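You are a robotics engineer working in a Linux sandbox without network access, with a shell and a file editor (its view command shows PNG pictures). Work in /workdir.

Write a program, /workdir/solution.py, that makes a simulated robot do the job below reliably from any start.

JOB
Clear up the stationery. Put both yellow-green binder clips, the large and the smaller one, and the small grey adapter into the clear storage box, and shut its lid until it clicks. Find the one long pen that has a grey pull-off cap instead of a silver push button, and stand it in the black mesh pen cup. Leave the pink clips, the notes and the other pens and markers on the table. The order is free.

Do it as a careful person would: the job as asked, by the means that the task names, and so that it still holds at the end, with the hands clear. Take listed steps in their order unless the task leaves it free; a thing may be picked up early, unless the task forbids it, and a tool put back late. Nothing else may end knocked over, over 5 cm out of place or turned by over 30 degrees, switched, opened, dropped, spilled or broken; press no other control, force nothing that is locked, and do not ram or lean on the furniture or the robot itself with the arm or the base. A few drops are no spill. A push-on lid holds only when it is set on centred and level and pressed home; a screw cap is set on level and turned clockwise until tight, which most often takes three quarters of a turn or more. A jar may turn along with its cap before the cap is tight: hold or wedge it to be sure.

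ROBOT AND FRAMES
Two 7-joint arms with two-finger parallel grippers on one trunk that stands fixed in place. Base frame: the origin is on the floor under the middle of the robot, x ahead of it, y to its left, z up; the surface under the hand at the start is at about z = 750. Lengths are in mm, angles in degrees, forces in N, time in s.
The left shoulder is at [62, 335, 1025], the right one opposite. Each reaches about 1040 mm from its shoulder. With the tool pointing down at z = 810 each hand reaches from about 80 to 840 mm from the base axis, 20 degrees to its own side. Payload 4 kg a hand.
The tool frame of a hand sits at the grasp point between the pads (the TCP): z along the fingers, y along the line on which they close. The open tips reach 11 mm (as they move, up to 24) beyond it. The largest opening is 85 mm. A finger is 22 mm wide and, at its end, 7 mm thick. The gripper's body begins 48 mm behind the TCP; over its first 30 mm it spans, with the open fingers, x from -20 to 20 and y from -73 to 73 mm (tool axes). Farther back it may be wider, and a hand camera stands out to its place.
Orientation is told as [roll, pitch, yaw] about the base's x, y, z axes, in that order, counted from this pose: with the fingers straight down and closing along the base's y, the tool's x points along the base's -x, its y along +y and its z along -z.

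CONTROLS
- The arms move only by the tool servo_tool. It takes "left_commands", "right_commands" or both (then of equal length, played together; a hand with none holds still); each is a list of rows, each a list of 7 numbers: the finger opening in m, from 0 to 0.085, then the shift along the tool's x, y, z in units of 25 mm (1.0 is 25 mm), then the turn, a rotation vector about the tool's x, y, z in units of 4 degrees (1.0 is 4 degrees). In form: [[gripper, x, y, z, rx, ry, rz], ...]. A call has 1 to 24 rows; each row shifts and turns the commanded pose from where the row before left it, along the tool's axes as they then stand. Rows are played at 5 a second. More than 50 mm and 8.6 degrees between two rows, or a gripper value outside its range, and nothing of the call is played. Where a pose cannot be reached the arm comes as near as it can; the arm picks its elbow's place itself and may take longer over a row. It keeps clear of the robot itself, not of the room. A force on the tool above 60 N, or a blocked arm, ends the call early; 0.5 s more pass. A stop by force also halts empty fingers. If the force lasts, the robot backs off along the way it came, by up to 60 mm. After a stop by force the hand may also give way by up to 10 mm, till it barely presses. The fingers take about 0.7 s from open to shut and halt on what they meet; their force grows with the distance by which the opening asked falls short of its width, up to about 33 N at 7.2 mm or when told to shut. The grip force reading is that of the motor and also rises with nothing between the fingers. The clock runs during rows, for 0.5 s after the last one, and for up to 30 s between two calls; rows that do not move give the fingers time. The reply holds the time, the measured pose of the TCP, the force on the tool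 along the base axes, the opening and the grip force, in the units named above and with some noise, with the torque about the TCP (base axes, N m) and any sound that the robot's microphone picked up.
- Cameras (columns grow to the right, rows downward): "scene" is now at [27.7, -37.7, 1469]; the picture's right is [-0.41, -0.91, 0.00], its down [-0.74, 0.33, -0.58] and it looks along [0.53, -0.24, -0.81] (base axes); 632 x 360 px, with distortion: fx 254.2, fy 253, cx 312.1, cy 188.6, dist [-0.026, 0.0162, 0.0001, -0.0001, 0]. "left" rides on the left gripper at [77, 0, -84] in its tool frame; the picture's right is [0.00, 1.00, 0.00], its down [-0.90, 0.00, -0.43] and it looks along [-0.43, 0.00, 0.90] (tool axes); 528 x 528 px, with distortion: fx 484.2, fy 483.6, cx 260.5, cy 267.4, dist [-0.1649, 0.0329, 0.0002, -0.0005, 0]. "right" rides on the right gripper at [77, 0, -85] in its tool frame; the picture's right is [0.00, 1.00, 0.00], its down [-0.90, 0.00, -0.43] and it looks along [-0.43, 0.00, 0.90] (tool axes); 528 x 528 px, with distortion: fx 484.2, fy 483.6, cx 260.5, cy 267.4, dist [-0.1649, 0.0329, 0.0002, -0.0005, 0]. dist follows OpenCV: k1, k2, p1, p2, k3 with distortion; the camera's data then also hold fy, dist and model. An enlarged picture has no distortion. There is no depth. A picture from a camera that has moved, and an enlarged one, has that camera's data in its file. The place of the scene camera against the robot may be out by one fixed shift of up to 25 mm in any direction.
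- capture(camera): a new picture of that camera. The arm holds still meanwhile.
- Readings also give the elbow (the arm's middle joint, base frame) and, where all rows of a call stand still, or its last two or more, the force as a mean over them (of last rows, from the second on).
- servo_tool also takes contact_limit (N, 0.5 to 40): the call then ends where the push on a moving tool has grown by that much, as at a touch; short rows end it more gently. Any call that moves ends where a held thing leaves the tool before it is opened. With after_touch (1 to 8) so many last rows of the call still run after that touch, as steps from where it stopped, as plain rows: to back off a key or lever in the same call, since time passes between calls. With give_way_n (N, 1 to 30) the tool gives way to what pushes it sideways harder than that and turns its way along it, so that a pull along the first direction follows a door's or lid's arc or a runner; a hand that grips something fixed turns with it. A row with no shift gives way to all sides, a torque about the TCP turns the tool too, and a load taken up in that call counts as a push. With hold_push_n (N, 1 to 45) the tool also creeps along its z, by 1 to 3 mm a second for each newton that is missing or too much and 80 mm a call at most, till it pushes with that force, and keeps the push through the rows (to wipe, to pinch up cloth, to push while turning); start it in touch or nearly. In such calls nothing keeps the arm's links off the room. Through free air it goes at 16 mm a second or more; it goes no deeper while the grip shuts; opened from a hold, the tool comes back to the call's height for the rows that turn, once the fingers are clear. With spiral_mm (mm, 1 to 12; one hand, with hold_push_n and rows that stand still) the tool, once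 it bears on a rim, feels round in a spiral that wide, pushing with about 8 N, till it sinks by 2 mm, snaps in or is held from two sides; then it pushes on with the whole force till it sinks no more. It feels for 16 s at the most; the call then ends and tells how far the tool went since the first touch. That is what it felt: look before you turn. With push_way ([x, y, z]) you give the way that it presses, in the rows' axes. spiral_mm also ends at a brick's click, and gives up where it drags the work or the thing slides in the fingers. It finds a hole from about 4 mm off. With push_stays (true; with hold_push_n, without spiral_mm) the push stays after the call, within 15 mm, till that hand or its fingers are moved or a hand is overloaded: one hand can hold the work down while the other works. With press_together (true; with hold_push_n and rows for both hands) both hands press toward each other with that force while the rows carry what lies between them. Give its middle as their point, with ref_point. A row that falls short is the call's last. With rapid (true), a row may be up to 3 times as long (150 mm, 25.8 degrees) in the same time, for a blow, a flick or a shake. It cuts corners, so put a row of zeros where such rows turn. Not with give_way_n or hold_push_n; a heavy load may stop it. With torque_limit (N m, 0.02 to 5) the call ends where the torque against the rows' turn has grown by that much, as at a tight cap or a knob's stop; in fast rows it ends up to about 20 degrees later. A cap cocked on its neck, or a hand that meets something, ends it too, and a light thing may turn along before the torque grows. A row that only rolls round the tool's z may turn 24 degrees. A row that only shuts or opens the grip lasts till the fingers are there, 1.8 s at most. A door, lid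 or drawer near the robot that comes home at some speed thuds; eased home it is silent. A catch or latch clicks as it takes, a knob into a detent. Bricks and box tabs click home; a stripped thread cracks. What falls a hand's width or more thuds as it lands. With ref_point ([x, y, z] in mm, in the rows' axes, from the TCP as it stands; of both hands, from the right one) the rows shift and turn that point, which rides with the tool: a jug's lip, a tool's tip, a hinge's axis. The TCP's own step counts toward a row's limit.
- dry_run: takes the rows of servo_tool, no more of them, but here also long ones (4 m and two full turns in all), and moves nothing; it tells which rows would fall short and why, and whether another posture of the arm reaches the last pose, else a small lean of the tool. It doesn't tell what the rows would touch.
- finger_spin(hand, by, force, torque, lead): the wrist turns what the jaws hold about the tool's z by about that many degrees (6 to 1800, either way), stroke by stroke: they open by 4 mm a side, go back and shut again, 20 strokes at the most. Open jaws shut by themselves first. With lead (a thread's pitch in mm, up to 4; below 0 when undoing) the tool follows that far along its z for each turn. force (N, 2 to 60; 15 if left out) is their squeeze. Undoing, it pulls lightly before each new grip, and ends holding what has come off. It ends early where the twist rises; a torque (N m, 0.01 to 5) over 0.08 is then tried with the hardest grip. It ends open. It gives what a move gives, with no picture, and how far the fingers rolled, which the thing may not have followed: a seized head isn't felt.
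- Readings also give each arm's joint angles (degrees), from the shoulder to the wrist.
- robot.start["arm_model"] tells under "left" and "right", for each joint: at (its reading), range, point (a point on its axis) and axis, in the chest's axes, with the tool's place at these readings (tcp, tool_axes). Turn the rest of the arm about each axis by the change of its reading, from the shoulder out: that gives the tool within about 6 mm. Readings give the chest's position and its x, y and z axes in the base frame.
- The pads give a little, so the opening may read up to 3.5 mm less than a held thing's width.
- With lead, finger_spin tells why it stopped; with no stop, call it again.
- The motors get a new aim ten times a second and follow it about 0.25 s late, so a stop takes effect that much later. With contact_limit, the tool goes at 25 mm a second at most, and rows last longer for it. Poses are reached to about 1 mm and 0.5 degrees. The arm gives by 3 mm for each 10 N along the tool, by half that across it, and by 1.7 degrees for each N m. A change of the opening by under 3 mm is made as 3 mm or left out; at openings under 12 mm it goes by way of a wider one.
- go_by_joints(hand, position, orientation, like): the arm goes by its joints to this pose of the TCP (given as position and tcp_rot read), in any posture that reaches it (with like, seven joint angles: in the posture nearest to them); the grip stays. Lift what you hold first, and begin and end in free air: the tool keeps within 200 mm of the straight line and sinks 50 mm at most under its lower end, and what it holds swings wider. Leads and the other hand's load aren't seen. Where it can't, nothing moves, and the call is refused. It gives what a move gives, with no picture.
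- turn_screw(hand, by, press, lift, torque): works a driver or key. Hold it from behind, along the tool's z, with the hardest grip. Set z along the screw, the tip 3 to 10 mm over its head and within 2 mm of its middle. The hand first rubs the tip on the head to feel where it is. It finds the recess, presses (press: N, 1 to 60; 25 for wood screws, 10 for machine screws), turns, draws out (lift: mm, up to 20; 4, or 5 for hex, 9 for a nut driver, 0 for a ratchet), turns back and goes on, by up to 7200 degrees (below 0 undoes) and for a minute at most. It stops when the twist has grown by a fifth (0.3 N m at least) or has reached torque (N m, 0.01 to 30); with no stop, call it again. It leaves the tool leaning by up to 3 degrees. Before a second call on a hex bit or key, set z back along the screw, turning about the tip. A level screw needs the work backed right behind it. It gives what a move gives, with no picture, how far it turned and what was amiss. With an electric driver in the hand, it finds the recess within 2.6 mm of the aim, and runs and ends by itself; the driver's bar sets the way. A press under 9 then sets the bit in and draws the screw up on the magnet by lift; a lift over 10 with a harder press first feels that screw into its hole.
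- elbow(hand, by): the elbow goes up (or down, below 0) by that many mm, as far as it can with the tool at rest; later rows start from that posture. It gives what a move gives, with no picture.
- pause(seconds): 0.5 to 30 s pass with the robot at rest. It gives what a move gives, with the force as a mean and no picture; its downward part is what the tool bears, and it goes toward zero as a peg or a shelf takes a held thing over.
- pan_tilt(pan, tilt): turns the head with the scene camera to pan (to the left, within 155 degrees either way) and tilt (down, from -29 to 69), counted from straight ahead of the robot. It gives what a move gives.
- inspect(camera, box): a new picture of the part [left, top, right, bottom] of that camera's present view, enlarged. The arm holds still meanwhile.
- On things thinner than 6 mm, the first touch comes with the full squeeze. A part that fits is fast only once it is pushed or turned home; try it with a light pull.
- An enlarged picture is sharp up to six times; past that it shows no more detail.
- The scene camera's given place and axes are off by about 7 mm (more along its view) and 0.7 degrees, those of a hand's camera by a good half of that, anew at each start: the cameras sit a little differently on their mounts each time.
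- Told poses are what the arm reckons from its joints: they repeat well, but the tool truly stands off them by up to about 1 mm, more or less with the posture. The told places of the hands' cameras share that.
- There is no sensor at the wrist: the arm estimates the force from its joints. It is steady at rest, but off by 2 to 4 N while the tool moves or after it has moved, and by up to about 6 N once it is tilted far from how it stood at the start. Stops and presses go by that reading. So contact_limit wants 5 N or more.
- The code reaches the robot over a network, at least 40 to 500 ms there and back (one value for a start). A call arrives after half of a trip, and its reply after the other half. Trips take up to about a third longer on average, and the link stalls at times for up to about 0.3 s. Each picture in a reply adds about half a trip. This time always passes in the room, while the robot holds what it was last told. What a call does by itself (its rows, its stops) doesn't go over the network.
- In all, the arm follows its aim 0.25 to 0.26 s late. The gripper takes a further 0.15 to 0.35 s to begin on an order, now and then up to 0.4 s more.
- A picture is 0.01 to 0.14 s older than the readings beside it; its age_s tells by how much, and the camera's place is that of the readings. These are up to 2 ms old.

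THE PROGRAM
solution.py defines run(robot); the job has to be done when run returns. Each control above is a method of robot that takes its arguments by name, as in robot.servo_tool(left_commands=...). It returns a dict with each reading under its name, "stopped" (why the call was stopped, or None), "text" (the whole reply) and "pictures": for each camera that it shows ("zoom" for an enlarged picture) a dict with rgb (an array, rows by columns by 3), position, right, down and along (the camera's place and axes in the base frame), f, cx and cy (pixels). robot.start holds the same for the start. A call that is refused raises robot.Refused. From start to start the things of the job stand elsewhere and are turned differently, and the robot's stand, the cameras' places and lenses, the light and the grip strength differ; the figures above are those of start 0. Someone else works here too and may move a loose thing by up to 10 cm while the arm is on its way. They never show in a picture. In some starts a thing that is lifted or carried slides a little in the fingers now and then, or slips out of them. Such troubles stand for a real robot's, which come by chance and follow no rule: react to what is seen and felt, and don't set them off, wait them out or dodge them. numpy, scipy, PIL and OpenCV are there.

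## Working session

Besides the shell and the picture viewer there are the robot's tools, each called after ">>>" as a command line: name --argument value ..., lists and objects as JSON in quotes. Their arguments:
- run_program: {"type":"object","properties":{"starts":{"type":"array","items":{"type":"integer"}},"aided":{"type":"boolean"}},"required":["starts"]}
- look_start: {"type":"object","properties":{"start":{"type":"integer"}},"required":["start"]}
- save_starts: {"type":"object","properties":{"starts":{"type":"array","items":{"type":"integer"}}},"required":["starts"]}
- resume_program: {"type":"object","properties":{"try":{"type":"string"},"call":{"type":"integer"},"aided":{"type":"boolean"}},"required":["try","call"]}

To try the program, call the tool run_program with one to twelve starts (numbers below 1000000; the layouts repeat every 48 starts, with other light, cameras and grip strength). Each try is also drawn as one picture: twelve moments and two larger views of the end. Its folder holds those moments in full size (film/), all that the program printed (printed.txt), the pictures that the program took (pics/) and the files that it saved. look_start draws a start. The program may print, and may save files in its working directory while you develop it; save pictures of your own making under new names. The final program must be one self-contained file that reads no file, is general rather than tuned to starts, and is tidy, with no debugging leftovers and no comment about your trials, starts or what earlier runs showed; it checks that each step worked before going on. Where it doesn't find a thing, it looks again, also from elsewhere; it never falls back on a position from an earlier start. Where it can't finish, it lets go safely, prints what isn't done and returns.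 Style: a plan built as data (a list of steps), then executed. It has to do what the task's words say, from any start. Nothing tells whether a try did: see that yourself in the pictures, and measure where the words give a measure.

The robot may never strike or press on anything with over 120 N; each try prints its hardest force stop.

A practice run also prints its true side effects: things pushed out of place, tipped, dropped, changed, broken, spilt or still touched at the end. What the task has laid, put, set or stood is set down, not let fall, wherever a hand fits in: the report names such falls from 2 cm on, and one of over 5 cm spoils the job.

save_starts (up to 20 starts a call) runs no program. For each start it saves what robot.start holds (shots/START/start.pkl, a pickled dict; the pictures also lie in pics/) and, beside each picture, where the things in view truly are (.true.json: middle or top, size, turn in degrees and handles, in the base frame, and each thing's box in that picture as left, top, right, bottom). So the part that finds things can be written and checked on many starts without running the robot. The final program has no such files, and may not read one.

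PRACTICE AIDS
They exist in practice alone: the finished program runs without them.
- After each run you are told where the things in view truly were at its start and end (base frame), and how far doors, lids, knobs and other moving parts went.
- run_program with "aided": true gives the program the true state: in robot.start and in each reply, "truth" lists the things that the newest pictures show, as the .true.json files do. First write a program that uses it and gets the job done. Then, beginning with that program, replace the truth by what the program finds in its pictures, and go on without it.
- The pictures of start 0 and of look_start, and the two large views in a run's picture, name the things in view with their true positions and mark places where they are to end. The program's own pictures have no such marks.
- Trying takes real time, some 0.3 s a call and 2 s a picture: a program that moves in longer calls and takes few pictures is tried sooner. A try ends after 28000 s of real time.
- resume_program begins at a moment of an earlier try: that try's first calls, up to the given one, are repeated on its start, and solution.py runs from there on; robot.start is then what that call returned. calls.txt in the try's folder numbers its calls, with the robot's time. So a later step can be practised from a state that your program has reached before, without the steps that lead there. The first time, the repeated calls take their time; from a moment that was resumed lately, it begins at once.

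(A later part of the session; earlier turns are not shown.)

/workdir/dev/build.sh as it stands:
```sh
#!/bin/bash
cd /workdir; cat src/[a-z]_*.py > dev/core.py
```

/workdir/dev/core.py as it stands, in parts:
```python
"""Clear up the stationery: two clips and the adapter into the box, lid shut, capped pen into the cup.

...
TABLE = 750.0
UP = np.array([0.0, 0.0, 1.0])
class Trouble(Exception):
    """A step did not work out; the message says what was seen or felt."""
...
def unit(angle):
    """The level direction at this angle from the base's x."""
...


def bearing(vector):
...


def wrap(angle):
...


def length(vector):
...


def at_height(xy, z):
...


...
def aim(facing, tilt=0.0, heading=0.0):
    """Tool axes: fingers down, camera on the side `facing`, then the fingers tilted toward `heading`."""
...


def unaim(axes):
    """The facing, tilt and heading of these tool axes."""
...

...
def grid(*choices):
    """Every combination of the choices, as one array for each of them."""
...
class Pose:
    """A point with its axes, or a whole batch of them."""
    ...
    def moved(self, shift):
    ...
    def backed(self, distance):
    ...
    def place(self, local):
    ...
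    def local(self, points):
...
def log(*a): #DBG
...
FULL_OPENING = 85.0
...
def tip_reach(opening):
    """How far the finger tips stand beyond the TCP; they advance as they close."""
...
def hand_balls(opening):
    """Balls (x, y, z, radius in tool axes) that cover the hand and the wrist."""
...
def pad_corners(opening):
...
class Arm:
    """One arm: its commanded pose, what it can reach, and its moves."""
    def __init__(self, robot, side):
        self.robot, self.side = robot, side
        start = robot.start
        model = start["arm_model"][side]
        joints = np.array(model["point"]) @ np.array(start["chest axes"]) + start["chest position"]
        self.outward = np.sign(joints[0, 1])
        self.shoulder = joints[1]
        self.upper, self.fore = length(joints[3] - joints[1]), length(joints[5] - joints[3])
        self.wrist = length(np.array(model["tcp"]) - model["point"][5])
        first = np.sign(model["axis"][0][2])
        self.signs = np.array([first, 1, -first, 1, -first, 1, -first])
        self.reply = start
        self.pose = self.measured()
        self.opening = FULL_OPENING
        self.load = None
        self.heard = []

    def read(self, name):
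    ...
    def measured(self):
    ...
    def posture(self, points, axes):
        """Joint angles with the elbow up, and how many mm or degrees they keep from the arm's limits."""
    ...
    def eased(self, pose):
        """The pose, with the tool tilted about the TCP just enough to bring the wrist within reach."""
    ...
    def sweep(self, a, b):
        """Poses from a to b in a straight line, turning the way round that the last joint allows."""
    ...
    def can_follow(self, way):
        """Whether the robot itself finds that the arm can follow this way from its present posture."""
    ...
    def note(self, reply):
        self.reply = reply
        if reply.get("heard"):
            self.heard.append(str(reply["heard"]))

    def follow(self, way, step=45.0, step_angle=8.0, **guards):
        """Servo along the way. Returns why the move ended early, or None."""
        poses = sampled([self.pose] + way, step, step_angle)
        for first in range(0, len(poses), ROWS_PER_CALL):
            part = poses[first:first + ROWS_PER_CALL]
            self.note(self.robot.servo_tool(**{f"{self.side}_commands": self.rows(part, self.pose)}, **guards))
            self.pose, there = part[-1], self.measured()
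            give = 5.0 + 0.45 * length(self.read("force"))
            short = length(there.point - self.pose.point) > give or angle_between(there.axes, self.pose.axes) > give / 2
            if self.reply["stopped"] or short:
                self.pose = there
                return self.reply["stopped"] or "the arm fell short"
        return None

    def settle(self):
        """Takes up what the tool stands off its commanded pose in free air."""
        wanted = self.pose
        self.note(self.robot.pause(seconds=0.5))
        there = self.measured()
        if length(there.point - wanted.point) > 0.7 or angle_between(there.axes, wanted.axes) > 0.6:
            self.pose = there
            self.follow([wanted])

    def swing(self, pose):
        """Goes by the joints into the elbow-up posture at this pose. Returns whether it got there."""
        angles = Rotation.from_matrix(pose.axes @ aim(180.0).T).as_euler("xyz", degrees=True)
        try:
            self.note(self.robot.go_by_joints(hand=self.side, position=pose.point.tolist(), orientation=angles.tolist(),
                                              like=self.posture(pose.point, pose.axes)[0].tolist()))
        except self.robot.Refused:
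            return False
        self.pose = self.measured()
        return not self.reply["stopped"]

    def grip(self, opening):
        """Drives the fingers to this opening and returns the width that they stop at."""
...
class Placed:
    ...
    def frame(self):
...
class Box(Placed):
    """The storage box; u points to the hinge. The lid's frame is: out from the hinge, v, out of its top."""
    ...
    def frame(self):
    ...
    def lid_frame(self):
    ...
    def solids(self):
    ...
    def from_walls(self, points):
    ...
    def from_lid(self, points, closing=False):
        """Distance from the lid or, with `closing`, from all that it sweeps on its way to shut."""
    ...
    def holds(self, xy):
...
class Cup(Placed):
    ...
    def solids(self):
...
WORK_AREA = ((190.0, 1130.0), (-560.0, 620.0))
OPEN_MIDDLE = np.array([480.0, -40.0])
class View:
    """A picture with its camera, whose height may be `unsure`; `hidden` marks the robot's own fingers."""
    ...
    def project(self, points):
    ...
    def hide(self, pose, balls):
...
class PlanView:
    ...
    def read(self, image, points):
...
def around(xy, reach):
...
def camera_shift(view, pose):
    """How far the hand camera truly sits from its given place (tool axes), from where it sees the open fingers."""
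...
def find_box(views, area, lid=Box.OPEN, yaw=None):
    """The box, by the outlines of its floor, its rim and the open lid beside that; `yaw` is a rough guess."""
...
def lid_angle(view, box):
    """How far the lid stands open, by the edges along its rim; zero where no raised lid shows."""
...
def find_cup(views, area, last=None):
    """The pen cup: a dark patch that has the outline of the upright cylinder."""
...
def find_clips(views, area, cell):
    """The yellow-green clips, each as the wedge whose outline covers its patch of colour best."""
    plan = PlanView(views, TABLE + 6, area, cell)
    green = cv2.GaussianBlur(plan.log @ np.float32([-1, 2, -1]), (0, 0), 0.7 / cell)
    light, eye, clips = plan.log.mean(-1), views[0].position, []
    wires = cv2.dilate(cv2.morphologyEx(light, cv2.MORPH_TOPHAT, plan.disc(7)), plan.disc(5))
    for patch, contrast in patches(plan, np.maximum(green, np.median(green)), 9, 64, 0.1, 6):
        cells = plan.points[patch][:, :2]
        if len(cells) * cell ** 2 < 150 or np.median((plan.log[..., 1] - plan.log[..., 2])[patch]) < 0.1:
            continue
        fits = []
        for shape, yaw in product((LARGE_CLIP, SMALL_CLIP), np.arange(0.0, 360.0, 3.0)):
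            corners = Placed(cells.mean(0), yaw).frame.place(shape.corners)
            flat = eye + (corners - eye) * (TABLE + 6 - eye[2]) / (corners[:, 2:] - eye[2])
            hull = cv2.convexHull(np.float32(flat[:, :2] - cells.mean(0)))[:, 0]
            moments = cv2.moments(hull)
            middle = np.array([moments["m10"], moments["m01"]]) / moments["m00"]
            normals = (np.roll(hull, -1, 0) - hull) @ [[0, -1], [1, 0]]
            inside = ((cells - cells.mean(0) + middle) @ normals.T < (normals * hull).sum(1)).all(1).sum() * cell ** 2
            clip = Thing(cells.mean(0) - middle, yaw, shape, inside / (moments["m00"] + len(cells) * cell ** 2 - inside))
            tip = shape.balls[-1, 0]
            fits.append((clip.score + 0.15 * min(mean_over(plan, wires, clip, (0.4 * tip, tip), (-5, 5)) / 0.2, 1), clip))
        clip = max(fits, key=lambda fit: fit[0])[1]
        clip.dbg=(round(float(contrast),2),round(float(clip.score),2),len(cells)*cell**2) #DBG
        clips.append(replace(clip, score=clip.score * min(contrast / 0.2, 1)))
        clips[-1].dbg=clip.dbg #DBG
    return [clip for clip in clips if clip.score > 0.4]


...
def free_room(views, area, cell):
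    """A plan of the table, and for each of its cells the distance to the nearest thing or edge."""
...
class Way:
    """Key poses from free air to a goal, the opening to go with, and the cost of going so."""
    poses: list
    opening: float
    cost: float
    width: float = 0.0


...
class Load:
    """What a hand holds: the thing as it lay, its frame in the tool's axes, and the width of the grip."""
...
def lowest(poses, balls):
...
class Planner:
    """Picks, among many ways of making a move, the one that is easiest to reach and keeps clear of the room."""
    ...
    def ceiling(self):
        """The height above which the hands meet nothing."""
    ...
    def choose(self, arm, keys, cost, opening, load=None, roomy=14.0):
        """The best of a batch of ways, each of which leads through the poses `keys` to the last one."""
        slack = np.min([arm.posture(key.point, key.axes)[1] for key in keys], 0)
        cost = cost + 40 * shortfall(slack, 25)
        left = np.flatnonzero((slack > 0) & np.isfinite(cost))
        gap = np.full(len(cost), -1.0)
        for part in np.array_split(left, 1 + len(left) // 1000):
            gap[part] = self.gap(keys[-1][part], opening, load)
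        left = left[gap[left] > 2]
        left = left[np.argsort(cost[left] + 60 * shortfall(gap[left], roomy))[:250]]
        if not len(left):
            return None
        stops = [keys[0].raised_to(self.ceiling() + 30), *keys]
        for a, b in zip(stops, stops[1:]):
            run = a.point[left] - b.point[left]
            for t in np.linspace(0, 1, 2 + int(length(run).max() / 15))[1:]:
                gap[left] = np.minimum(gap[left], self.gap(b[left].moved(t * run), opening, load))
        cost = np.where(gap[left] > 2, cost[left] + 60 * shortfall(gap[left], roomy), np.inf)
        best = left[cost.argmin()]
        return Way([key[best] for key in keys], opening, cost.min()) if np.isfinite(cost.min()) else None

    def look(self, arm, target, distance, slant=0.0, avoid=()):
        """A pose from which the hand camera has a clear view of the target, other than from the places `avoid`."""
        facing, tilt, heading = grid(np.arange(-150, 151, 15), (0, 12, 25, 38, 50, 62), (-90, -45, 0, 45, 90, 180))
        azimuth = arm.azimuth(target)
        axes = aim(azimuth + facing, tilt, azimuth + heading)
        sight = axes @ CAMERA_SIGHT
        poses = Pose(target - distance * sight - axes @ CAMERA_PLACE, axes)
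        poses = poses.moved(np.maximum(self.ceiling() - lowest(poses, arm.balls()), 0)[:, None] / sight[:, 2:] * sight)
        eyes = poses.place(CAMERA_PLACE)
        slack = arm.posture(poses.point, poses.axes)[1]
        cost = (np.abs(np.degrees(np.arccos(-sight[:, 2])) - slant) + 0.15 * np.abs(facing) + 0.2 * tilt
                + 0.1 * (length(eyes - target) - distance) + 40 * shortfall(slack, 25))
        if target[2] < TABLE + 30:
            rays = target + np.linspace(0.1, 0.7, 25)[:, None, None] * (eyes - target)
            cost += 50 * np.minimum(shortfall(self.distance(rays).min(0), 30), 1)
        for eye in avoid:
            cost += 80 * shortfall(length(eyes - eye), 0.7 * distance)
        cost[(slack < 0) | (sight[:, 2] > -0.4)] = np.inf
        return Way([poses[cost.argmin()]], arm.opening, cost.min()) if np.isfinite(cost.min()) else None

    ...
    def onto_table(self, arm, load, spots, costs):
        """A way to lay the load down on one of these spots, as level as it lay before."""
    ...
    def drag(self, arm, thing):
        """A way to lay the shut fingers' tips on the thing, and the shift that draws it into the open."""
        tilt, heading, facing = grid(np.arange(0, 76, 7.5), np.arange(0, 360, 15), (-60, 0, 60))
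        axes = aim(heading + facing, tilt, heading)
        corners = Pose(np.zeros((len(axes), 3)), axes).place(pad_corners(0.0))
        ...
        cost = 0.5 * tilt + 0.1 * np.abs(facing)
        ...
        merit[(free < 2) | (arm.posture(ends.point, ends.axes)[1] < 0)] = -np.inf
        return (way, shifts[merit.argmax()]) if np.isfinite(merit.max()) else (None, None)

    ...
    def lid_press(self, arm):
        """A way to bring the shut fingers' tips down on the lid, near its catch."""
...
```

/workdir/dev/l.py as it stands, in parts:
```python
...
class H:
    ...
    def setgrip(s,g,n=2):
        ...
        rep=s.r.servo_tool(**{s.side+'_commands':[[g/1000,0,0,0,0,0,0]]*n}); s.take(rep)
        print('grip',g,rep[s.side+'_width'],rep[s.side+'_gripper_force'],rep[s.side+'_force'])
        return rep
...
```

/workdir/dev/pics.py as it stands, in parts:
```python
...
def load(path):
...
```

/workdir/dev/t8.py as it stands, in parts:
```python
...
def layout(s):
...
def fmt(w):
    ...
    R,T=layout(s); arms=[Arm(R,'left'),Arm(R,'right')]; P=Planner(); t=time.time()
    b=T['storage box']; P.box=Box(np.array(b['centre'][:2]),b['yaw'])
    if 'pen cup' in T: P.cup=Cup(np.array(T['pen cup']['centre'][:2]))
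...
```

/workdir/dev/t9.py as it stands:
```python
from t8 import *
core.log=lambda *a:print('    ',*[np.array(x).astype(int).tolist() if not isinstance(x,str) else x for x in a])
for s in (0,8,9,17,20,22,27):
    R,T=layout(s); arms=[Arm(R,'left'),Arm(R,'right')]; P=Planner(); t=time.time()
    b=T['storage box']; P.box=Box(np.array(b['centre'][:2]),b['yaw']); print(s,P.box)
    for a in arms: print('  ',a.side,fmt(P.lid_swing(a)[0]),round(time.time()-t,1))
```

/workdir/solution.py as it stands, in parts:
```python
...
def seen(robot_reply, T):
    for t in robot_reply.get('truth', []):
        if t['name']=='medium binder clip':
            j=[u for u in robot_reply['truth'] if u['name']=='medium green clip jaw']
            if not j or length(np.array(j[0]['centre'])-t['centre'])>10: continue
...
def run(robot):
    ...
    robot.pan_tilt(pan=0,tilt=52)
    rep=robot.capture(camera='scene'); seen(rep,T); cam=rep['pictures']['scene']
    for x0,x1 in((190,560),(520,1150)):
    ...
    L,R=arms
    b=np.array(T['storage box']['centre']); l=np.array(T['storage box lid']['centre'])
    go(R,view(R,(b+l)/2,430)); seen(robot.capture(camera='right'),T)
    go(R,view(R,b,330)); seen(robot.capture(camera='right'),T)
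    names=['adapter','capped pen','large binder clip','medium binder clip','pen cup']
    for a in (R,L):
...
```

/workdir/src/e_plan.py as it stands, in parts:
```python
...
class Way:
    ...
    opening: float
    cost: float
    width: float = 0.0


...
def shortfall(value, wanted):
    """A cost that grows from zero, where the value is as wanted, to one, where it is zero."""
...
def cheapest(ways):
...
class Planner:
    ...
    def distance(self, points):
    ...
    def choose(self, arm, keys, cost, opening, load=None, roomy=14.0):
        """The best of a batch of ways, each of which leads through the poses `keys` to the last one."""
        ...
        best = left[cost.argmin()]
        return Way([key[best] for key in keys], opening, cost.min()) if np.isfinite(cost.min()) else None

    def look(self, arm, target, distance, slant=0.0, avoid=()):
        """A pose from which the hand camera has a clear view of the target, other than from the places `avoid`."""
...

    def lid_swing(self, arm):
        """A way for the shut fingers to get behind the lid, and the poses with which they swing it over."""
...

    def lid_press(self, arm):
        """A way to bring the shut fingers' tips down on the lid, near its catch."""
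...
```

```bash
cd /workdir; python - <<'E'
s=open('src/e_plan.py').read()
old=s[s.index("    def lid_swing"):s.index("    def lid_press")]
new='''    def behind_lid(self, arm, box, spots, axes):
        """Poses in which the shut fingers just touch the lid from outside, their tips over these spots, with costs."""
        balls, outward = hand_balls(0.0), box.lid_frame.axes[:, 2]
        finger = balls[:, 2] > tip_reach(0.0) - 50
        poses = Pose(box.lid_frame.place(spots) - (tip_reach(0.0) - 4) * axes[..., 2], axes)
        left = np.flatnonzero(arm.posture(poses.point, axes)[1] > -25)
        centres, standoff = poses[left].place(balls[:, :3]), np.zeros(len(left))
        for _ in range(6):
            overlap = balls[finger, 3] - box.from_lid(centres[:, finger] + standoff[:, None, None] * outward)
            standoff += 1.3 * np.maximum(overlap.max(-1), 0)
        centres += standoff[:, None, None] * outward
        poses.point[left] += standoff[:, None] * outward
        fixed = np.minimum(box.from_walls(centres), centres[..., 2] - TABLE - 15)
        fixed = np.minimum(fixed, self.cup.distance(centres)) if self.cup else fixed
        swept = box.from_lid(centres[:, ~finger], closing=True) - balls[~finger, 3]
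        gap = np.min([(fixed - balls[:, 3]).min(-1), swept.min(-1) + 5, arm.posture(poses.point[left], axes[left])[1] + 3], 0)
        cost = np.full(len(axes), np.inf)
        cost[left] = np.where(gap > 4, 100 * shortfall(gap, 22) + standoff, np.inf)
        return poses, cost

    def lid_swing(self, arm):
        """A way for the shut fingers to get behind the lid, and the poses with which they swing it over."""
        spots = [*product((45, 62, 80, 102, 120), (-92, 92)), (125, -45), (125, 0), (125, 45)]
        choices = (range(len(spots)), (-90, -45, 0, 45, 90), (38, 50, 62, 72, 82), np.arange(0, 360, 10))
        spot, spin, tilt, heading = grid(*choices)
        spots = np.array([(r, v, Box.LID_TOP + 2) for r, v in spots])[spot.astype(int)]
        axes = aim(heading + spin, tilt, heading)
        angles = np.linspace(Box.AJAR, self.box.lid, 2 + int((self.box.lid - Box.AJAR) / 13))
        stages, total, turning = [], 0.25 * (125 - spots[:, 0]) + 0.05 * np.abs(spin) + 0.1 * tilt, 1.5
        for angle in angles:
            near = ndimage.minimum_filter(total.reshape([len(c) for c in choices]), (1, 1, 3, 3), mode=["nearest"] * 3 + ["wrap"])
            total = np.minimum(total, near.ravel() + turning)
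            left, poses = np.isfinite(total), Pose(np.zeros((len(axes), 3)), axes)
            reached, cost = self.behind_lid(arm, replace(self.box, lid=angle), spots[left], axes[left])
            poses.point[left] = reached.point
            total[left] += cost / len(angles)
            stages.insert(0, (poses, total))
        start = stages[0][0].moved(9 * self.box.lid_frame.axes[:, 2])
        way = self.choose(arm, [start.backed(110), start], total, 0.0, roomy=7.0)
        if way is None:
            return None, None
        arc, now = [], way.index
        for poses, total in stages:
            change = np.hypot(tilt - tilt[now], wrap(heading - heading[now]))
            allowed = (spot == spot[now]) & (spin == spin[now]) & (change < (16 if arc else 1))
            now = np.where(allowed, total + turning * (change > 0), np.inf).argmin()
            arc.append(poses[now])
        log('lid swing',spots[now],'spin',spin[now],[unaim(p.axes)[1:] for p in arc[::3]],'cost',way.cost) #DBG
        return way, arc

'''
s=s.replace(old,new)
s=s.replace("    cost: float\n    width: float = 0.0","    cost: float\n    index: int = 0\n    width: float = 0.0").replace("opening, cost.min()) if np.isfinite(cost.min()) else None\n\n    def look","opening, cost.min(), best) if np.isfinite(cost.min()) else None\n\n    def look")
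open('src/e_plan.py','w').write(s)
E
dev/build.sh; cd dev; python t9.py
```

```text
0 Box(xy=array([ 717., -109.]), yaw=41.0, lid=182.0, rise=0.0)
     lid swing [120, -92, 18] spin 0 [[50, -70], [62, -80], [62, -80], [50, -90], [37, -100]] cost 24
   left   24/50  1.5
     lid swing [62, -92, 18] spin 0 [[62, -30], [82, -30], [82, -30], [72, -40], [72, -40]] cost 56
   right   57/62  2.8
8 Box(xy=array([ 811., -255.]), yaw=30.0, lid=182.0, rise=0.0)
     lid swing [120, -92, 18] spin 0 [[62, -40], [72, -50], [62, -59], [62, -59], [50, -70]] cost 30
   left   31/62  0.7
     lid swing [45, -92, 18] spin 0 [[62, -40], [82, -40], [82, -40], [82, -40], [72, -50]] cost 64
   right   65/62  1.7
9 Box(xy=array([ 621., -130.]), yaw=0.0, lid=182.0, rise=0.0)
     lid swing [120, -92, 18] spin 0 [[62, -70], [72, -80], [61, -90], [50, -100], [37, -110]] cost 30
   left   30/62  1.3
     lid swing [102, 92, 18] spin 0 [[62, 70], [72, 80], [72, 80], [61, 90], [38, 110]] cost 36
   right   36/62  3.0
17 Box(xy=array([ 596., -199.]), yaw=-88.0, lid=182.0, rise=0.0)
     lid swing [120, 92, 18] spin 0 [[62, -10], [82, -10], [72, 0], [62, 10], [37, 30]] cost 30
   left   30/62  1.1
     lid swing [125, 45, 18] spin 0 [[62, 80], [62, 80], [62, 80], [62, 80], [50, 90]] cost 21
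   right   22/62  3.7
20 Box(xy=array([ 795., -146.]), yaw=-27.0, lid=182.0, rise=0.0)
   left    -     0.5
     lid swing [120, 92, 18] spin 0 [[62, 40], [82, 50], [72, 60], [72, 60], [72, 60]] cost 33
   right   34/62  1.6
22 Box(xy=array([ 829., -188.]), yaw=4.0, lid=182.0, rise=0.0)
   left    -     0.4
   right    -     1.2
27 Box(xy=array([ 718., -226.]), yaw=13.0, lid=182.0, rise=0.0)
     lid swing [120, -92, 18] spin -45 [[61, -50], [72, -59], [62, -70], [62, -70], [50, -80]] cost 34
   left   34/62  0.8
   right    -     2.2
```

```bash
cd /workdir/dev; cat > t10.py <<'E'
from t8 import *
R,T=layout(22); arms=[Arm(R,'left'),Arm(R,'right')]; P=Planner()
b=T['storage box']; P.box=Box(np.array(b['centre'][:2]),b['yaw'])
r,v,spin,tilt,heading=grid((30,45,62,80,102,120),(-100,-92,92,100),(-135,-90,-45,0,45,90,135),(38,50,62,72,82,90),np.arange(-90,91,5))
spots=np.stack([r,v,0*r+18.5],-1); axes=aim(heading+spin,tilt,heading)
for a in arms:
  for ang in (182,160,140,120,100,80,60,40,25):
    p,c=P.behind_lid(a,replace(P.box,lid=ang),spots,axes)
    o=[]
    for vv in (92,100):
        cc=np.where(np.abs(v)==vv,c,np.inf); i=cc.argmin()
        o+=[np.isfinite(cc).sum(),(r[i],v[i],spin[i],tilt[i],heading[i],round(cc[i])) if np.isfinite(cc[i]) else '',sorted(set(r[np.isfinite(cc)]))]
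    print(a.side,ang,*[np.array(x).astype(int).tolist() if x!='' else '' for x in o])
E
python t10.py
```

```text
left 182 7 [30, -92, -90, 72, -55, 73] [30, 45, 62] 57 [45, -100, -45, 72, -50, 35] [30, 45, 62, 80]
left 160 12 [45, -92, -45, 72, -50, 64] [30, 45, 62, 80] 70 [45, -100, 135, 72, -50, 23] [30, 45, 62, 80, 102]
left 140 26 [30, -92, 135, 72, -50, 57] [30, 45, 62] 99 [45, -100, -45, 82, -50, 22] [30, 45, 62, 80, 102]
left 120 35 [30, -92, -45, 82, -50, 56] [30, 45, 62, 80, 102, 120] 178 [30, -100, -45, 82, -55, 25] [30, 45, 62, 80, 102, 120]
left 100 119 [120, -92, -90, 90, -50, 53] [30, 45, 62, 80, 102, 120] 368 [45, -100, -90, 82, -55, 18] [30, 45, 62, 80, 102, 120]
left 80 513 [120, -92, 90, 72, -60, 17] [30, 45, 62, 80, 102, 120] 811 [120, -100, 45, 62, -55, 13] [30, 45, 62, 80, 102, 120]
left 60 1147 [120, -92, 45, 50, -55, 12] [30, 45, 62, 80, 102, 120] 1445 [120, -100, 0, 50, -55, 12] [30, 45, 62, 80, 102, 120]
left 40 2251 [120, -92, -90, 38, -50, 11] [30, 45, 62, 80, 102, 120] 2568 [120, -100, -45, 38, -55, 8] [30, 45, 62, 80, 102, 120]
left 25 3231 [120, -92, -45, 38, -65, 8] [30, 45, 62, 80, 102, 120] 3487 [120, -100, -45, 38, -55, 8] [30, 45, 62, 80, 102, 120]
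right 182 0  [] 3 [30, 100, -90, 72, 50, 75] [30, 45]
right 160 0  [] 6 [30, 100, -90, 72, 50, 63] [30, 62, 80]
right 140 0  [] 15 [45, 100, -90, 82, 45, 71] [30, 45, 62, 80]
right 120 2 [45, 92, -90, 82, 45, 108] [30, 45] 19 [30, 100, -90, 82, 45, 73] [30, 45, 62, 80, 102, 120]
right 100 11 [102, 92, -90, 90, 45, 101] [30, 45, 62, 80, 102, 120] 58 [30, 100, -90, 82, 50, 69] [30, 45, 62, 80, 102, 120]
right 80 300 [120, 92, -45, 38, 30, 31] [30, 45, 62, 80, 102, 120] 503 [120, 100, -45, 50, 45, 18] [30, 45, 62, 80, 102, 120]
right 60 1682 [120, 92, -90, 38, 45, 12] [30, 45, 62, 80, 102, 120] 2047 [120, 100, -45, 50, 50, 12] [30, 45, 62, 80, 102, 120]
right 40 3842 [120, -92, -135, 38, 70, 11] [30, 45, 62, 80, 102, 120] 4246 [120, 100, -135, 38, 60, 9] [30, 45, 62, 80, 102, 120]
right 25 6054 [120, -92, -135, 38, 75, 8] [30, 45, 62, 80, 102, 120] 6361 [120, -100, -135, 38, 75, 8] [30, 45, 62, 80, 102, 120]
```

```bash
cd /workdir; python - <<'E'
s=open('src/e_plan.py').read()
s=s.replace("spots = [*product((45, 62, 80, 102, 120), (-92, 92)), (125, -45), (125, 0), (125, 45)]","spots = [*product((50, 75, 98, 120), (-92, 92)), *product((45, 62, 80), (-100, 100)), (125, -45), (125, 0), (125, 45)]")
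s=s.replace("""        stages, total, turning = [], 0.25 * (125 - spots[:, 0]) + 0.05 * np.abs(spin) + 0.1 * tilt, 1.5
""","""        total = 0.25 * (125 - spots[:, 0]) + 20 * (np.abs(spots[:, 1]) > 95) + 0.05 * np.abs(spin) + 0.1 * tilt
        stages, turning = [], 1.5
""")
open('src/e_plan.py','w').write(s)
E
dev/build.sh; cd dev; cat > t9.py <<'E'
from t8 import *
core.log=lambda *a:0
R,T=layout(22); arms=[Arm(R,'left'),Arm(R,'right')]; P=Planner()
for xy in ((829,-188),(850,-100),(840,-280),(880,-180),(600,-290)):
  o=''
  for yaw in range(-180,180,30) if xy[0] in(600,880) else range(-60,61,15):
    P.box=Box(np.array(xy,float),yaw)
    o+=' %d:'%yaw+fmt(cheapest([P.lid_swing(a)[0] for a in arms])).replace(' ','')
  print(xy,o,flush=True)
E
python t9.py
```

```text
(829, -188)  -60:25/50 -45:26/62 -30:39/62 -15:67/72 0:116/72 15:58/72 30:31/62 45:26/50 60:24/50
(850, -100)  -60:24/50 -45:26/62 -30:37/62 -15:65/72 0:131/72 15:60/72 30:31/62 45:26/62 60:24/50
(840, -280)  -60:26/62 -45:27/62 -30:53/62 -15:103/62 0:- 15:73/72 30:40/62 45:27/62 60:24/50
(880, -180)  -180:20/62 -150:20/62 -120:20/62 -90:23/62 -60:25/50 -30:52/62 0:- 30:44/62 60:25/50 90:20/62 120:20/62 150:20/62
(600, -290)  -180:20/62 -150:22/62 -120:21/62 -90:25/62 -60:24/50 -30:26/62 0:33/62 30:24/50 60:20/62 90:20/62 120:20/62 150:20/62
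```

```bash
cd /workdir; python - <<'E'
s=open('src/b_arm.py').read()
s=s.replace('''        self.load = None
        self.heard = []
''','''        self.load, self.parked = None, False
        self.way_out, self.heard = [], []
        self.camera_shift, self.camera_trust = np.zeros(3), 0.4
''')
old=s[s.index("    def settle"):s.index("    def swing")]
s=s.replace(old,'''    def lift_elbow(self):
        """Brings the elbow back up where it has drifted off the posture that the plans assume."""
        lean = self.posture(self.pose.point, self.pose.axes)[0][1]
        sunk = self.shoulder[2] + self.upper * np.cos(np.radians(lean)) - self.read("elbow")[2]
        if sunk > 45:
            log('elbow sunk',sunk,self.read('joint angles')) #DBG
            try:
                self.note(self.robot.elbow(hand=self.side, by=float(sunk - 10)))
            except self.robot.Refused:
                return
            log('  now',self.read('elbow'),self.read('joint angles'),self.measured().point-self.pose.point) #DBG
            self.pose = self.measured()

''')
s=s.replace('''            if self.reply["stopped"] or short:
''','''            if self.reply["stopped"] or short:
                log('STOP',self.reply['text']) #DBG
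''')
s=s.replace('''            self.heard.append(str(reply["heard"]))
''','''            self.heard.append(str(reply["heard"]))
            log('HEARD',reply['heard'],reply['clock']) #DBG
''')
open('src/b_arm.py','w').write(s)
s=open('src/e_plan.py').read()
s=s.replace('''    width: float

    @property
    def balls(self):''','''    width: float

    @classmethod
    def gripped(cls, thing, way):
        tool = way.poses[-1]
        return cls(thing, Pose(tool.local(thing.frame.point), tool.axes.T @ thing.frame.axes), way.width)

    @property
    def balls(self):''')
s=s.replace('''    """Key poses from free air to a goal, the opening to go with, and the cost of going so."""
    poses: list
''','''    """An arm's key poses from free air to a goal, the opening to go with, and the cost of going so."""
    arm: Arm
    poses: list
''').replace("    width: float = 0.0\n\n\n@dataclass\nclass Load","    width: float = 0.0\n    onward: list = None\n\n\n@dataclass\nclass Load")
s=s.replace("Way([key[best]","Way(arm, [key[best]").replace("Way([poses[cost.argmin()]]","Way(arm, [poses[cost.argmin()]]")
s=s.replace('''        if way is None:
            return None, None
        shifts''','''        if way is None:
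            return None
        shifts''').replace("        return (way, shifts[merit.argmax()]) if np.isfinite(merit.max()) else (None, None)","        return replace(way, onward=[ends[merit.argmax()]]) if np.isfinite(merit.max()) else None")
s=s.replace('''        if way is None:
            return None, None
        arc''','''        if way is None:
            return None
        arc''').replace("        return way, arc\n","        return replace(way, onward=arc)\n")
s=s.replace("on the thing, and the shift that draws it into the open.","on the thing and, onward, to draw it into the open.").replace("to get behind the lid, and the poses with which they swing it over.","to get behind the lid and, onward, to swing it over.")
open('src/e_plan.py','w').write(s)
E
cat > src/f_job.py <<'E'

# --------------------------------------------------------------------------- moving and looking

class Hands:
    """The robot at its table: moves that keep clear of what is known to stand there, and pictures."""

    def __init__(self, robot):
        self.robot, self.room = robot, Planner()
        self.arms = [Arm(robot, side) for side in ("left", "right")]
        self.scene_camera, self.scene_shift = None, None
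        self.dropped_at = None
        for arm in self.arms:
            self.view_of(arm, robot.start["pictures"][arm.side])

    def holder(self):
        return next((arm for arm in self.arms if arm.load), None)

    def move(self, arm, poses, **options):
        """Follows the poses; returns why the move ended early, unless that was the loss of what the hand held."""
        stop, arm.parked = arm.follow(poses, **options), False
        if arm.load and arm.read("width") < 2.0:
            arm.load, self.dropped_at = None, arm.pose.point[:2]
            raise Trouble("the thing slipped out of the fingers")
        return stop

    def move_freely(self, arm, poses, **options):
        stop = self.move(arm, poses, **options)
        if stop:
            raise Trouble(f"the {arm.side} arm stopped on its way ({stop})")

    def back_out(self, arm):
        way, arm.way_out = [pose for pose in arm.way_out if pose.point[2] > arm.pose.point[2] + 1], []
        for n, pose in enumerate(way):
            arm.way_out = way[n:]
            self.move_freely(arm, [pose], step=35.0 if n else 15.0)
        arm.way_out = []

    def go(self, arm, goal):
        """Takes the hand out of where it is, over everything, and down to the goal; the other arm makes room."""
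        def over(pose, extra=0.0):
            return arm.eased(pose.moved(max(0.0, self.room.ceiling() + extra - lowest(pose, arm.balls())) * UP))

        self.back_out(arm)
        for other in self.arms:
            if other is not arm and not other.parked and not arm.parking:
                self.park(other)
        way = [over(pose) for pose in [arm.pose, *arm.sweep(over(arm.pose), over(goal))]] + [goal]
        if not arm.can_follow(way):
            log('cannot follow',arm.side,[p.point for p in way]) #DBG
            self.move_freely(arm, [over(arm.pose, 70.0)])
            if not arm.swing(over(goal, 70.0)):
                raise Trouble(f"the {arm.side} arm found no way there")
            way = [goal]
        self.move_freely(arm, way)

    def park(self, arm):
        if not arm.parked:
            arm.parking = True
            try:
                self.go(arm, Pose(np.array([380.0, 430.0 * arm.outward, 1100.0]), aim(-60.0 * arm.outward)))
            finally:
                arm.parking = False
            arm.lift_elbow()
            arm.parked = True

    def approach(self, way):
        """Goes along the way as far as its last pose but one."""
        arm = way.arm
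        log('approach',arm.side,way.poses[-1].point,np.array(unaim(way.poses[-1].axes)),'cost',way.cost,'open',way.opening,'t',arm.reply['clock']) #DBG
        self.back_out(arm)
        arm.opening = 0.0 if arm.load else way.opening
        self.go(arm, way.poses[0])
        arm.way_out = way.poses[-2::-1]
        self.move_freely(arm, way.poses[1:-1], step=25.0, **({"contact_limit": 12.0} if arm.load else {}))

    def lower(self, way, tolerance):
        """Goes the last piece of the way by feel; a touch is fine within the tolerance of the goal."""
        stop = self.move(way.arm, way.poses[-1:], step=5.0, contact_limit=9.0)
        short = way.arm.measured().point[2] - way.poses[-1].point[2]
        log('lowered',stop,way.arm.measured().point-way.poses[-1].point,way.arm.read('force'),'w',way.arm.read('width')) #DBG
        if stop and short > tolerance:
            raise Trouble(f"the hand met something {short:.0f} mm above its goal")

    def release(self, way):
        way.arm.load = None
        way.arm.grip(way.opening)
        self.back_out(way.arm)

    def view_of(self, arm, picture):
        """The hand's picture as a view; the open fingers in it tell where the camera really sits."""
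        pose = arm.measured()
        if arm.read("width") > FULL_OPENING - 1.5 and arm.camera_trust < 0.85:
            shift, trust = camera_shift(View(picture), pose)
            if trust > arm.camera_trust and length(shift) < 16:
                arm.camera_shift, arm.camera_trust = shift, trust
            log('camera',arm.side,shift,trust) #DBG
        view = View(picture, pose.axes @ arm.camera_shift)
        view.hide(pose, arm.balls())
        return view

    def picture(self, arm):
        reply = self.robot.capture(camera=arm.side)
        log_truth(reply, arm) #DBG
        return self.view_of(arm, reply["pictures"][arm.side])

    def look(self, target, distance, arms=None, **wishes):
        """A picture of the target from a hand's camera."""
        ways = [self.room.look(arm, target, distance, **wishes) for arm in arms or [self.holder()] * bool(self.holder()) or self.arms]
        way = cheapest(replace(way, cost=way.cost + 25 * way.arm.parked) for way in ways if way)
        if way is None:
            raise Trouble("no hand camera reaches a view of that place")
        self.go(way.arm, way.poses[0])
        return self.picture(way.arm)

    def survey(self):
        """Enlarged pictures of the whole table from the head, with the arms out of the way."""
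        for arm in self.arms:
            self.park(arm)
        if self.scene_camera is None:
            self.robot.pan_tilt(pan=0.0, tilt=52.0)
            self.scene_camera = View(self.robot.capture(camera="scene")["pictures"]["scene"])
        near, far = (190, 560), (520, 1150)
        parts = [(near, (-560, -130)), (near, (-190, 240)), (near, (180, 610)), (far, (-560, 60)), (far, (-20, 610))]
        return [self.zoom(np.array(list(product(x, y, (TABLE, TABLE + 50))))) for x, y in parts]

    def zoom(self, points):
        pixels = np.clip(self.scene_camera.project(points), 0, np.array(self.scene_camera.hidden.shape[::-1]) - 1)
        reply = self.robot.inspect(camera="scene", box=[int(v) for v in (*pixels.min(0), *pixels.max(0))])
        log_truth(reply) #DBG
        return self.scene_view(reply["pictures"]["zoom"])

    def scene_view(self, picture):
        return View(picture, unsure=True) if self.scene_shift is None else View(picture, self.scene_shift)


# --------------------------------------------------------------------------- the job

@dataclass(frozen=True)
class Kind:
    """A kind of loose thing: how it is found, how many there are, where it goes, and how the fingers lean to take it."""
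    name: str
    find: object
    count: int
    destination: object
    pitch: float = 0.0


CLIPS = Kind("yellow-green clip", find_clips, 2, Planner.into_box)
ADAPTERS = Kind("adapter", find_adapters, 1, Planner.into_box)
PENS = Kind("capped pen", find_pens, 1, Planner.into_cup, 37.5)
HAND_OVER_COST = 120.0


class Job(Hands):
    def __init__(self, robot):
        super().__init__(robot)
        self.scene, self.table = [], None
        self.expected = {}

    def search_places(self, around_box=True):
        """Places that together cover the table, those that box, lid and cup may hide coming first."""
        hiding = [solid.mean(0)[:2] for thing in (self.room.box, self.room.cup) if thing for solid in thing.solids()]
        rows = [[(x, y) for y in range(-380, 450, 200)] for x in (340, 570, 800)]
        return [xy + 70 * unit(bearing(xy))[:2] for xy in hiding] + [np.array(xy, float) for xy in rows[0] + rows[1][::-1] + rows[2]]

    def look_at_box(self, lid_known=True):
        """Measures the box with a hand camera: where it was last seen, else from other sides."""
        box, eyes = self.room.box, []
        for distance, slant in ((430, 12), (500, 30), (560, 12)):
            middle = box.frame.place([Box.HALF_U * (box.lid == Box.OPEN), 0, 55])
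            view = self.look(middle, distance, slant=slant, avoid=eyes)
            eyes.append(view.position)
            lid = box.lid if lid_known else 0.0
            seen = find_box([view], around(middle, 330), lid, None if self.scene_shift is None else box.yaw)
            if seen:
                self.room.box = seen if lid_known else replace(seen, lid=lid_angle(view, seen))
                log('box',self.room.box) #DBG
                return
        raise Trouble("the box is not where it stood")

    def look_at_cup(self):
        cup, eyes = self.room.cup, []
        for distance, slant in ((330, 25), (380, 35), (420, 10)):
            view = self.look(cup.frame.place([0, 0, 50]), distance, slant=slant, avoid=eyes)
            eyes.append(view.position)
            seen = find_cup([view], around(cup.xy, 190), cup)
            if seen:
                self.room.cup = seen
                return
        raise Trouble("the pen cup is not where it stood")

    def find_containers(self):
        """Finds box and cup from the head, or else from the hands; the box then shows how the head's camera is off."""
        self.scene = self.survey()
        rough, self.room.cup = find_box(self.scene, WORK_AREA), find_cup(self.scene, WORK_AREA)
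        self.room.box = rough
        for xy in self.search_places():
            if self.room.box and self.room.cup:
                break
            view = self.look(at_height(xy, TABLE + 50), 480)
            self.room.box = self.room.box or find_box([view], around(xy, 350))
            self.room.cup = self.room.cup or find_cup([view], around(xy, 250))
        if self.room.box is None:
            raise Trouble("the box is nowhere to be seen")
        self.look_at_box()
        if rough:
            shift = self.room.box.frame.point - rough.frame.point
            self.scene_shift = shift * (length(shift) < 55)
            self.scene = [self.scene_view(view.data) for view in self.scene]
            self.room.cup = find_cup(self.scene, WORK_AREA) or self.room.cup
            log('scene shift',shift,self.room.cup) #DBG

    def on_table(self, kind, views, area, cell, least):
        things = [thing for thing in kind.find(views, area, cell) if not self.room.box.holds(thing.xy) and thing.xy[0] < 960]
        log('see',kind.name,[(t.xy,round(t.yaw),t.shape.height,round(t.score,2)) for t in things]) #DBG
        return sorted((thing for thing in things if thing.score > least), key=lambda thing: -thing.score)

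    def likely_places(self, kind):
        """Where to look for a thing, the likeliest places first."""
        if kind in self.expected:
            yield self.expected.pop(kind)
        if self.dropped_at is not None:
            xy, self.dropped_at, self.scene = self.dropped_at, None, []
            yield xy
        for thing in self.on_table(kind, self.scene, WORK_AREA, 1.0, 0.25) if self.scene else []:
            if not any(length(thing.xy - xy) < 30 for xy in self.emptied):
                yield thing.xy
        self.scene, self.emptied = self.survey(), []
        yield from (thing.xy for thing in self.on_table(kind, self.scene, WORK_AREA, 1.0, 0.08)[:3])
        yield from self.search_places()

    def look_for(self, kind, xy):
        """A close look round this place, and another one if the thing shows only at the picture's side."""
        for _ in range(2):
            arms = [arm for arm in self.arms if kind.pitch == 0 or arm.outward > 0]
            view = self.look(at_height(xy, TABLE + 5), 260, arms)
            things = self.on_table(kind, [view], around(xy, 190), 0.6, 0.25)
            if not things:
                return None
            thing = max(things, key=lambda thing: thing.score - length(thing.xy - xy) / 300)
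            self.table = free_room([view], around(thing.xy, 130), 1.0)
            if length(thing.xy - xy) < 60:
                break
            xy = thing.xy
        return thing

    def locate(self, kind):
        for xy in self.likely_places(kind):
            thing = self.look_for(kind, xy)
            if thing:
                self.expected[kind] = thing.xy
                return thing
        raise Trouble(f"no {kind.name} is to be seen on the table")

    def plan_grasp(self, kind, thing, arms):
        """The best way to take the thing, with an eye on getting it to its place."""
        ways = []
        for way in filter(None, (self.room.grasp(arm, thing, self.table, kind.pitch) for arm in arms)):
            onward = kind.destination(self.room, way.arm, Load.gripped(thing, way))
            ways.append(replace(way, cost=way.cost + min(onward.cost if onward else np.inf, HAND_OVER_COST) + 6 * way.arm.parked))
        return cheapest(ways)

    def draw_out(self, kind, thing):
        """Slides a thing that the fingers cannot get round into the open, under their tips."""
        way = cheapest(self.room.drag(arm, thing) for arm in self.arms)
        if way is None:
            raise Trouble(f"no hand gets at the {kind.name}")
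        arm, shift = way.arm, way.onward[0].point - way.poses[-1].point
        self.approach(way)
        self.move(arm, [way.poses[-1].moved(-5 * UP)], step=1.2, contact_limit=6.0)
        log('drag',arm.measured().point-way.poses[-1].point,arm.read('force'),shift) #DBG
        arm.way_out = [pose.moved(shift) for pose in arm.way_out]
        self.expected[kind] = thing.xy + shift[:2]
        self.move_freely(arm, [arm.pose.moved(shift)], step=6.0)

    def take(self, kind):
        """Finds a thing of this kind, makes sure of it from just above, and lifts it."""
        thing, drawn, unconfirmed = self.locate(kind), 0, None
        for _ in range(6):
            way = self.plan_grasp(kind, thing, self.arms)
            if drawn < 2 and (way is None or way.cost > HAND_OVER_COST + 100):
                self.draw_out(kind, thing)
                thing, drawn = self.locate(kind), drawn + 1
                continue
            if way is None:
                break
            self.approach(way)
            near = self.on_table(kind, [self.picture(way.arm)], around(thing.xy, 120), 0.6, 0.1)
            seen = min(near, key=lambda other: length(other.xy - thing.xy), default=None)
            spin = (seen.yaw - thing.yaw + 90) % 180 - 90 if seen else 0.0
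            if seen and length(seen.xy - thing.xy) < 9 and abs(spin) < 14:
                place = thing.frame.local(way.poses[-1].point) * [1, 0, 0]
                way.poses[1:] = [pose.moved(replace(seen, yaw=thing.yaw + spin).frame.place(place) - thing.frame.place(place))
                                 for pose in way.poses[1:]]
                log('corrected',seen.xy-thing.xy,spin) #DBG
                return self.grasp(kind, replace(thing, xy=seen.xy), way)
            if unconfirmed is not None and length(unconfirmed - thing.xy) < 5:
                return self.grasp(kind, thing, way)
            unconfirmed, thing = thing.xy, self.locate(kind)
        raise Trouble(f"the hand does not get round the {kind.name}")

    def grasp(self, kind, thing, way):
        arm = way.arm
        self.move_freely(arm, [way.poses[-1].backed(25)], step=10.0)
        self.lower(way, 3.0)
        width = arm.grip(0.0)
        log('grip',width,'of',way.width,arm.read('gripper_force'),arm.read('force')) #DBG
        if not 0.55 * way.width < width < way.width + 5:
            arm.grip(way.opening)
            raise Trouble(f"the fingers closed to {width:.0f} mm, not to the {way.width:.0f} mm of the {kind.name}")
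        arm.load = Load.gripped(thing, replace(way, width=width + 1))
        self.expected.pop(kind, None)
        self.emptied.append(thing.xy)
        self.back_out(arm)

    def set_down(self, arm):
        """Lays what the hand holds on a bare part of the table that both arms reach; returns the place."""
        for xy in OPEN_MIDDLE + [(0, 0), (0, -200), (0, 200)]:
            plan, free = free_room([self.look(at_height(xy, TABLE), 330, [arm])], around(xy, 200), 2.0)
            spots, free = plan.points[::10, ::10].reshape(-1, 3), free[::10, ::10].ravel()
            needed = length(arm.load.thing.shape.balls[:, :2]).max() + 8
            costs = np.where(free > needed, 0.1 * length(spots[:, :2] - OPEN_MIDDLE) + 60 * shortfall(free, needed + 40), np.inf)
            way = self.room.onto_table(arm, arm.load, spots, costs)
            if way:
                place = way.poses[-1].place(arm.load.frame.point)[:2]
                self.approach(way)
                self.lower(way, 20.0)
                self.release(way)
                return place
        raise Trouble("there is no bare place to lay the thing down")

    def plan_delivery(self, kind):
        """Takes the thing if no hand has it yet, hands it over by way of the table if need be, and plans its way in."""
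        for handed_over in (False, True):
            if not self.holder():
                self.take(kind)
            arm = self.holder()
            ways = {each: kind.destination(self.room, each, arm.load) for each in self.arms}
            own, best = ways[arm], cheapest(ways.values())
            if own and (handed_over or own.cost < HAND_OVER_COST or own.cost < best.cost + 30):
                return own
            self.expected[kind] = self.set_down(arm)
        raise Trouble(f"no arm gets the {kind.name} to its place")

    def put_into_box(self, kind):
        for _ in range(3):
            way, box = self.plan_delivery(kind), self.room.box
            self.go(way.arm, way.poses[0])
            seen = find_box([self.picture(way.arm)], around(box.xy, 260), box.lid, box.yaw)
            if seen and length(seen.solids()[0] - box.solids()[0]).max() < 11:
                break
            self.look_at_box()
            if length(self.room.box.solids()[0] - box.solids()[0]).max() < 8:
                break
        self.approach(way)
        self.lower(way, 20.0)
        lying = self.room.box.frame.local(way.arm.pose.place(way.arm.load.balls[:, :3]))
        self.room.stowed = np.vstack([self.room.stowed, lying])
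        self.release(way)

    def count_in_box(self, kind):
        box = self.room.box
        view = self.look(box.frame.place([0, 0, 35]), 300)
        things = kind.find([view], around(box.xy, 150), 0.6)
        log('in box',kind.name,[(t.xy,round(t.yaw),t.shape.height,round(t.score,2)) for t in things]) #DBG
        return sum(box.holds(thing.xy) and thing.score > 0.3 for thing in things)

    def count_on_table(self, kind):
        self.scene, self.emptied = self.survey(), []
        return len(self.on_table(kind, self.scene, WORK_AREA, 1.0, 0.5))

    def stow(self, kind, number):
        """Sees to it that this number of things of the kind lie in the box."""
        if self.dropped_at is not None and self.room.box.holds(self.dropped_at) and self.count_in_box(kind) >= number:
            self.dropped_at = None
            return
        self.put_into_box(kind)
        if self.count_in_box(kind) < number and self.count_on_table(kind) > kind.count - number:
            raise Trouble(f"the {kind.name} lies on the table, not in the box")

    def swing_lid(self):
        """Swings the lid over with the shut fingers, until it lies on its catch."""
        self.look_at_box(lid_known=False)
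        if self.room.box.lid > Box.AJAR:
            way = cheapest(self.room.lid_swing(arm) for arm in self.arms)
            if way is None:
                raise Trouble("no hand gets behind the lid")
            arm = way.arm
            self.approach(way)
            self.move_freely(arm, way.poses[-1:], step=5.0, contact_limit=10.0)
            self.room.box = replace(self.room.box, lid=90.0)
            stop = self.move(arm, way.onward, step=5.0, step_angle=3.0, contact_limit=14.0)
            arm.way_out = [arm.pose.backed(45).moved(15 * UP)]
            log('swung',stop,arm.read('force')) #DBG
            self.look_at_box(lid_known=False)
        if self.room.box.lid > Box.AJAR:
            raise Trouble(f"the lid still stands open by {self.room.box.lid:.0f} degrees")

    def press_lid(self):
        """Presses the lid near its catch, harder and harder, until it clicks home."""
        self.swing_lid() if self.room.box.lid > Box.AJAR else None
        way = cheapest(self.room.lid_press(arm) for arm in self.arms)
        if way is None:
            raise Trouble("no hand reaches the lid's catch")
        arm, way.arm.heard = way.arm, []
        self.approach(way)
        self.move(arm, [way.poses[-1].moved(-24 * UP)], step=4.0, contact_limit=10.0)
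        for _ in range(14):
            push = arm.read("force")[2]
            height = arm.measured().place(pad_corners(0.0))[:, 2].min() - TABLE - Box.HINGE_HEIGHT - Box.LID_TOP
            clicked = any("click" in sound for sound in arm.heard)
            log('press',arm.read('force'),height,clicked) #DBG
            if (clicked and push > 14) or push > 48 or height < -7 or self.move(arm, [arm.pose.moved(-2 * UP)]):
                break
        self.back_out(arm)
        if not (clicked or (push > 14 and height < 2)):
            self.room.box = replace(self.room.box, lid=90.0)
            raise Trouble(f"no click at {push:.0f} N, with the lid {height:.0f} mm above its seat")

    def stand_pen(self):
        """Stands the pen on the cup's floor, and makes sure that it is off the table."""
        if self.room.cup is None:
            raise Trouble("the pen cup is nowhere to be seen")
        self.plan_delivery(PENS)
        self.look_at_cup()
        way = self.plan_delivery(PENS)
        self.approach(way)
        self.picture(way.arm) #DBG
        self.lower(way, 20.0)
        self.release(replace(way, opening=36.0))
        if self.count_on_table(PENS):
            raise Trouble("the pen lies on the table, not in the cup")

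    def let_go(self):
        """Lays down whatever a hand still holds."""
        if self.holder():
            self.set_down(self.holder())

    def withdraw(self):
        self.let_go()
        for arm in self.arms:
            self.park(arm)


# --------------------------------------------------------------------------- the plan

@dataclass(frozen=True)
class Step:
    name: str
    action: object
    arguments: tuple = ()
    needs: tuple = ()
    tries: int = 6


FIND = Step("find the box and the pen cup", Job.find_containers, tries=2)
STOW = [Step("put one yellow-green clip into the box", Job.stow, (CLIPS, 1), (FIND,)),
        Step("put the other yellow-green clip into the box", Job.stow, (CLIPS, 2), (FIND,)),
        Step("put the adapter into the box", Job.stow, (ADAPTERS, 1), (FIND,))]
SWING = Step("swing the lid over", Job.swing_lid, (), tuple(STOW), 4)
PLAN = [FIND, *STOW, SWING,
        Step("press the lid shut", Job.press_lid, (), (SWING,), 3),
        Step("stand the capped pen in the cup", Job.stand_pen, (), (FIND,)),
        Step("take the hands clear", Job.withdraw, tries=3)]


def attempt(action, name, tries):
    """Repeats an action until it ends without trouble; returns whether it did."""
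    for _ in range(tries):
        try:
            action()
            return True
        except Trouble as trouble:
            print(f"{name}: {trouble}")
            log('TROUBLE',name,trouble) #DBG
    return False


def run(robot):
    job, done = Job(robot), []
    for step in PLAN:
        log('== STEP',step.name,max(a.reply['clock'] for a in job.arms)) #DBG
        if all(need in done for need in step.needs) and attempt(lambda: step.action(job, *step.arguments), step.name, step.tries):
            done.append(step)
        else:
            attempt(job.let_go, "let go", 2)
    missing = [step.name for step in PLAN if step not in done]
    print("Not done: " + "; ".join(missing) if missing else "Done.")

LAST={} #DBG
def log_truth(reply,arm=None): #DBG
    T=reply.get('truth',[]) #DBG
    for t in T: #DBG
        n=t['name'] #DBG
        if n=='medium binder clip' and not any(u['name']=='medium green clip jaw' and length(np.array(u['centre'])-t['centre'])<10 for u in T): continue #DBG
        if n in('large binder clip','medium binder clip','adapter','capped pen','pen cup','storage box','storage box lid'): #DBG
            v=np.array([*t['centre'],t.get('yaw',t.get('now',0)),t.get('tilt',0)],float) #DBG
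            if n not in LAST or np.abs(v-LAST[n]).max()>2.5: #DBG
                log('   TRUTH',reply['clock'],n,v,*(('in tool',arm.measured().local(v[:3]),'model',arm.load.frame.place([0,0,5])) if arm and arm.load and v[2]>765 and n not in('pen cup','storage box','storage box lid') else ())); LAST[n]=v #DBG
E
python - <<'E'
s=open('/workdir/src/f_job.py').read()
s=s.replace("        self.expected = {}\n","        self.expected, self.emptied = {}, []\n").replace("def search_places(self, around_box=True)","def search_places(self)")
s=s.replace('''    def go(self, arm, goal):
        """Takes the hand out of where it is, over everything, and down to the goal; the other arm makes room."""
''','''    def travel(self, arm, goal):
        """Takes the hand out of where it is, over everything, and down to the goal."""
''').replace('''        for other in self.arms:
            if other is not arm and not other.parked and not arm.parking:
                self.park(other)
''','').replace('''            arm.parking = True
            try:
                self.go(arm, Pose(np.array([380.0, 430.0 * arm.outward, 1100.0]), aim(-60.0 * arm.outward)))
            finally:
                arm.parking = False
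            arm.lift_elbow()
            arm.parked = True
''','''            self.travel(arm, Pose(np.array([380.0, 430.0 * arm.outward, 1100.0]), aim(-60.0 * arm.outward)))
            arm.lift_elbow()
            arm.parked = True

    def go(self, arm, goal):
        self.park(self.arms[arm is self.arms[0]])
        self.travel(arm, goal)
''')
open('/workdir/src/f_job.py','w').write(s)
E
cat > dev/build.sh <<'E'
#!/bin/bash
# build.sh [final]: joins the parts; "final" leaves the debug lines out
cd /workdir; cat src/[a-z]_*.py > dev/core.py
if [ "$1" = final ]; then grep -v '#DBG' dev/core.py | python -c "import sys;print(sys.stdin.read().rstrip().replace('\n\n\n\n','\n\n\n'))" > solution.py; else cp dev/core.py solution.py; fi
python -c "import ast;ast.parse(open('solution.py').read())"; python -m pyflakes solution.py 2>/dev/null
E
dev/build.sh; wc solution.py
```

```text
 1522  9276 77877 solution.py
```

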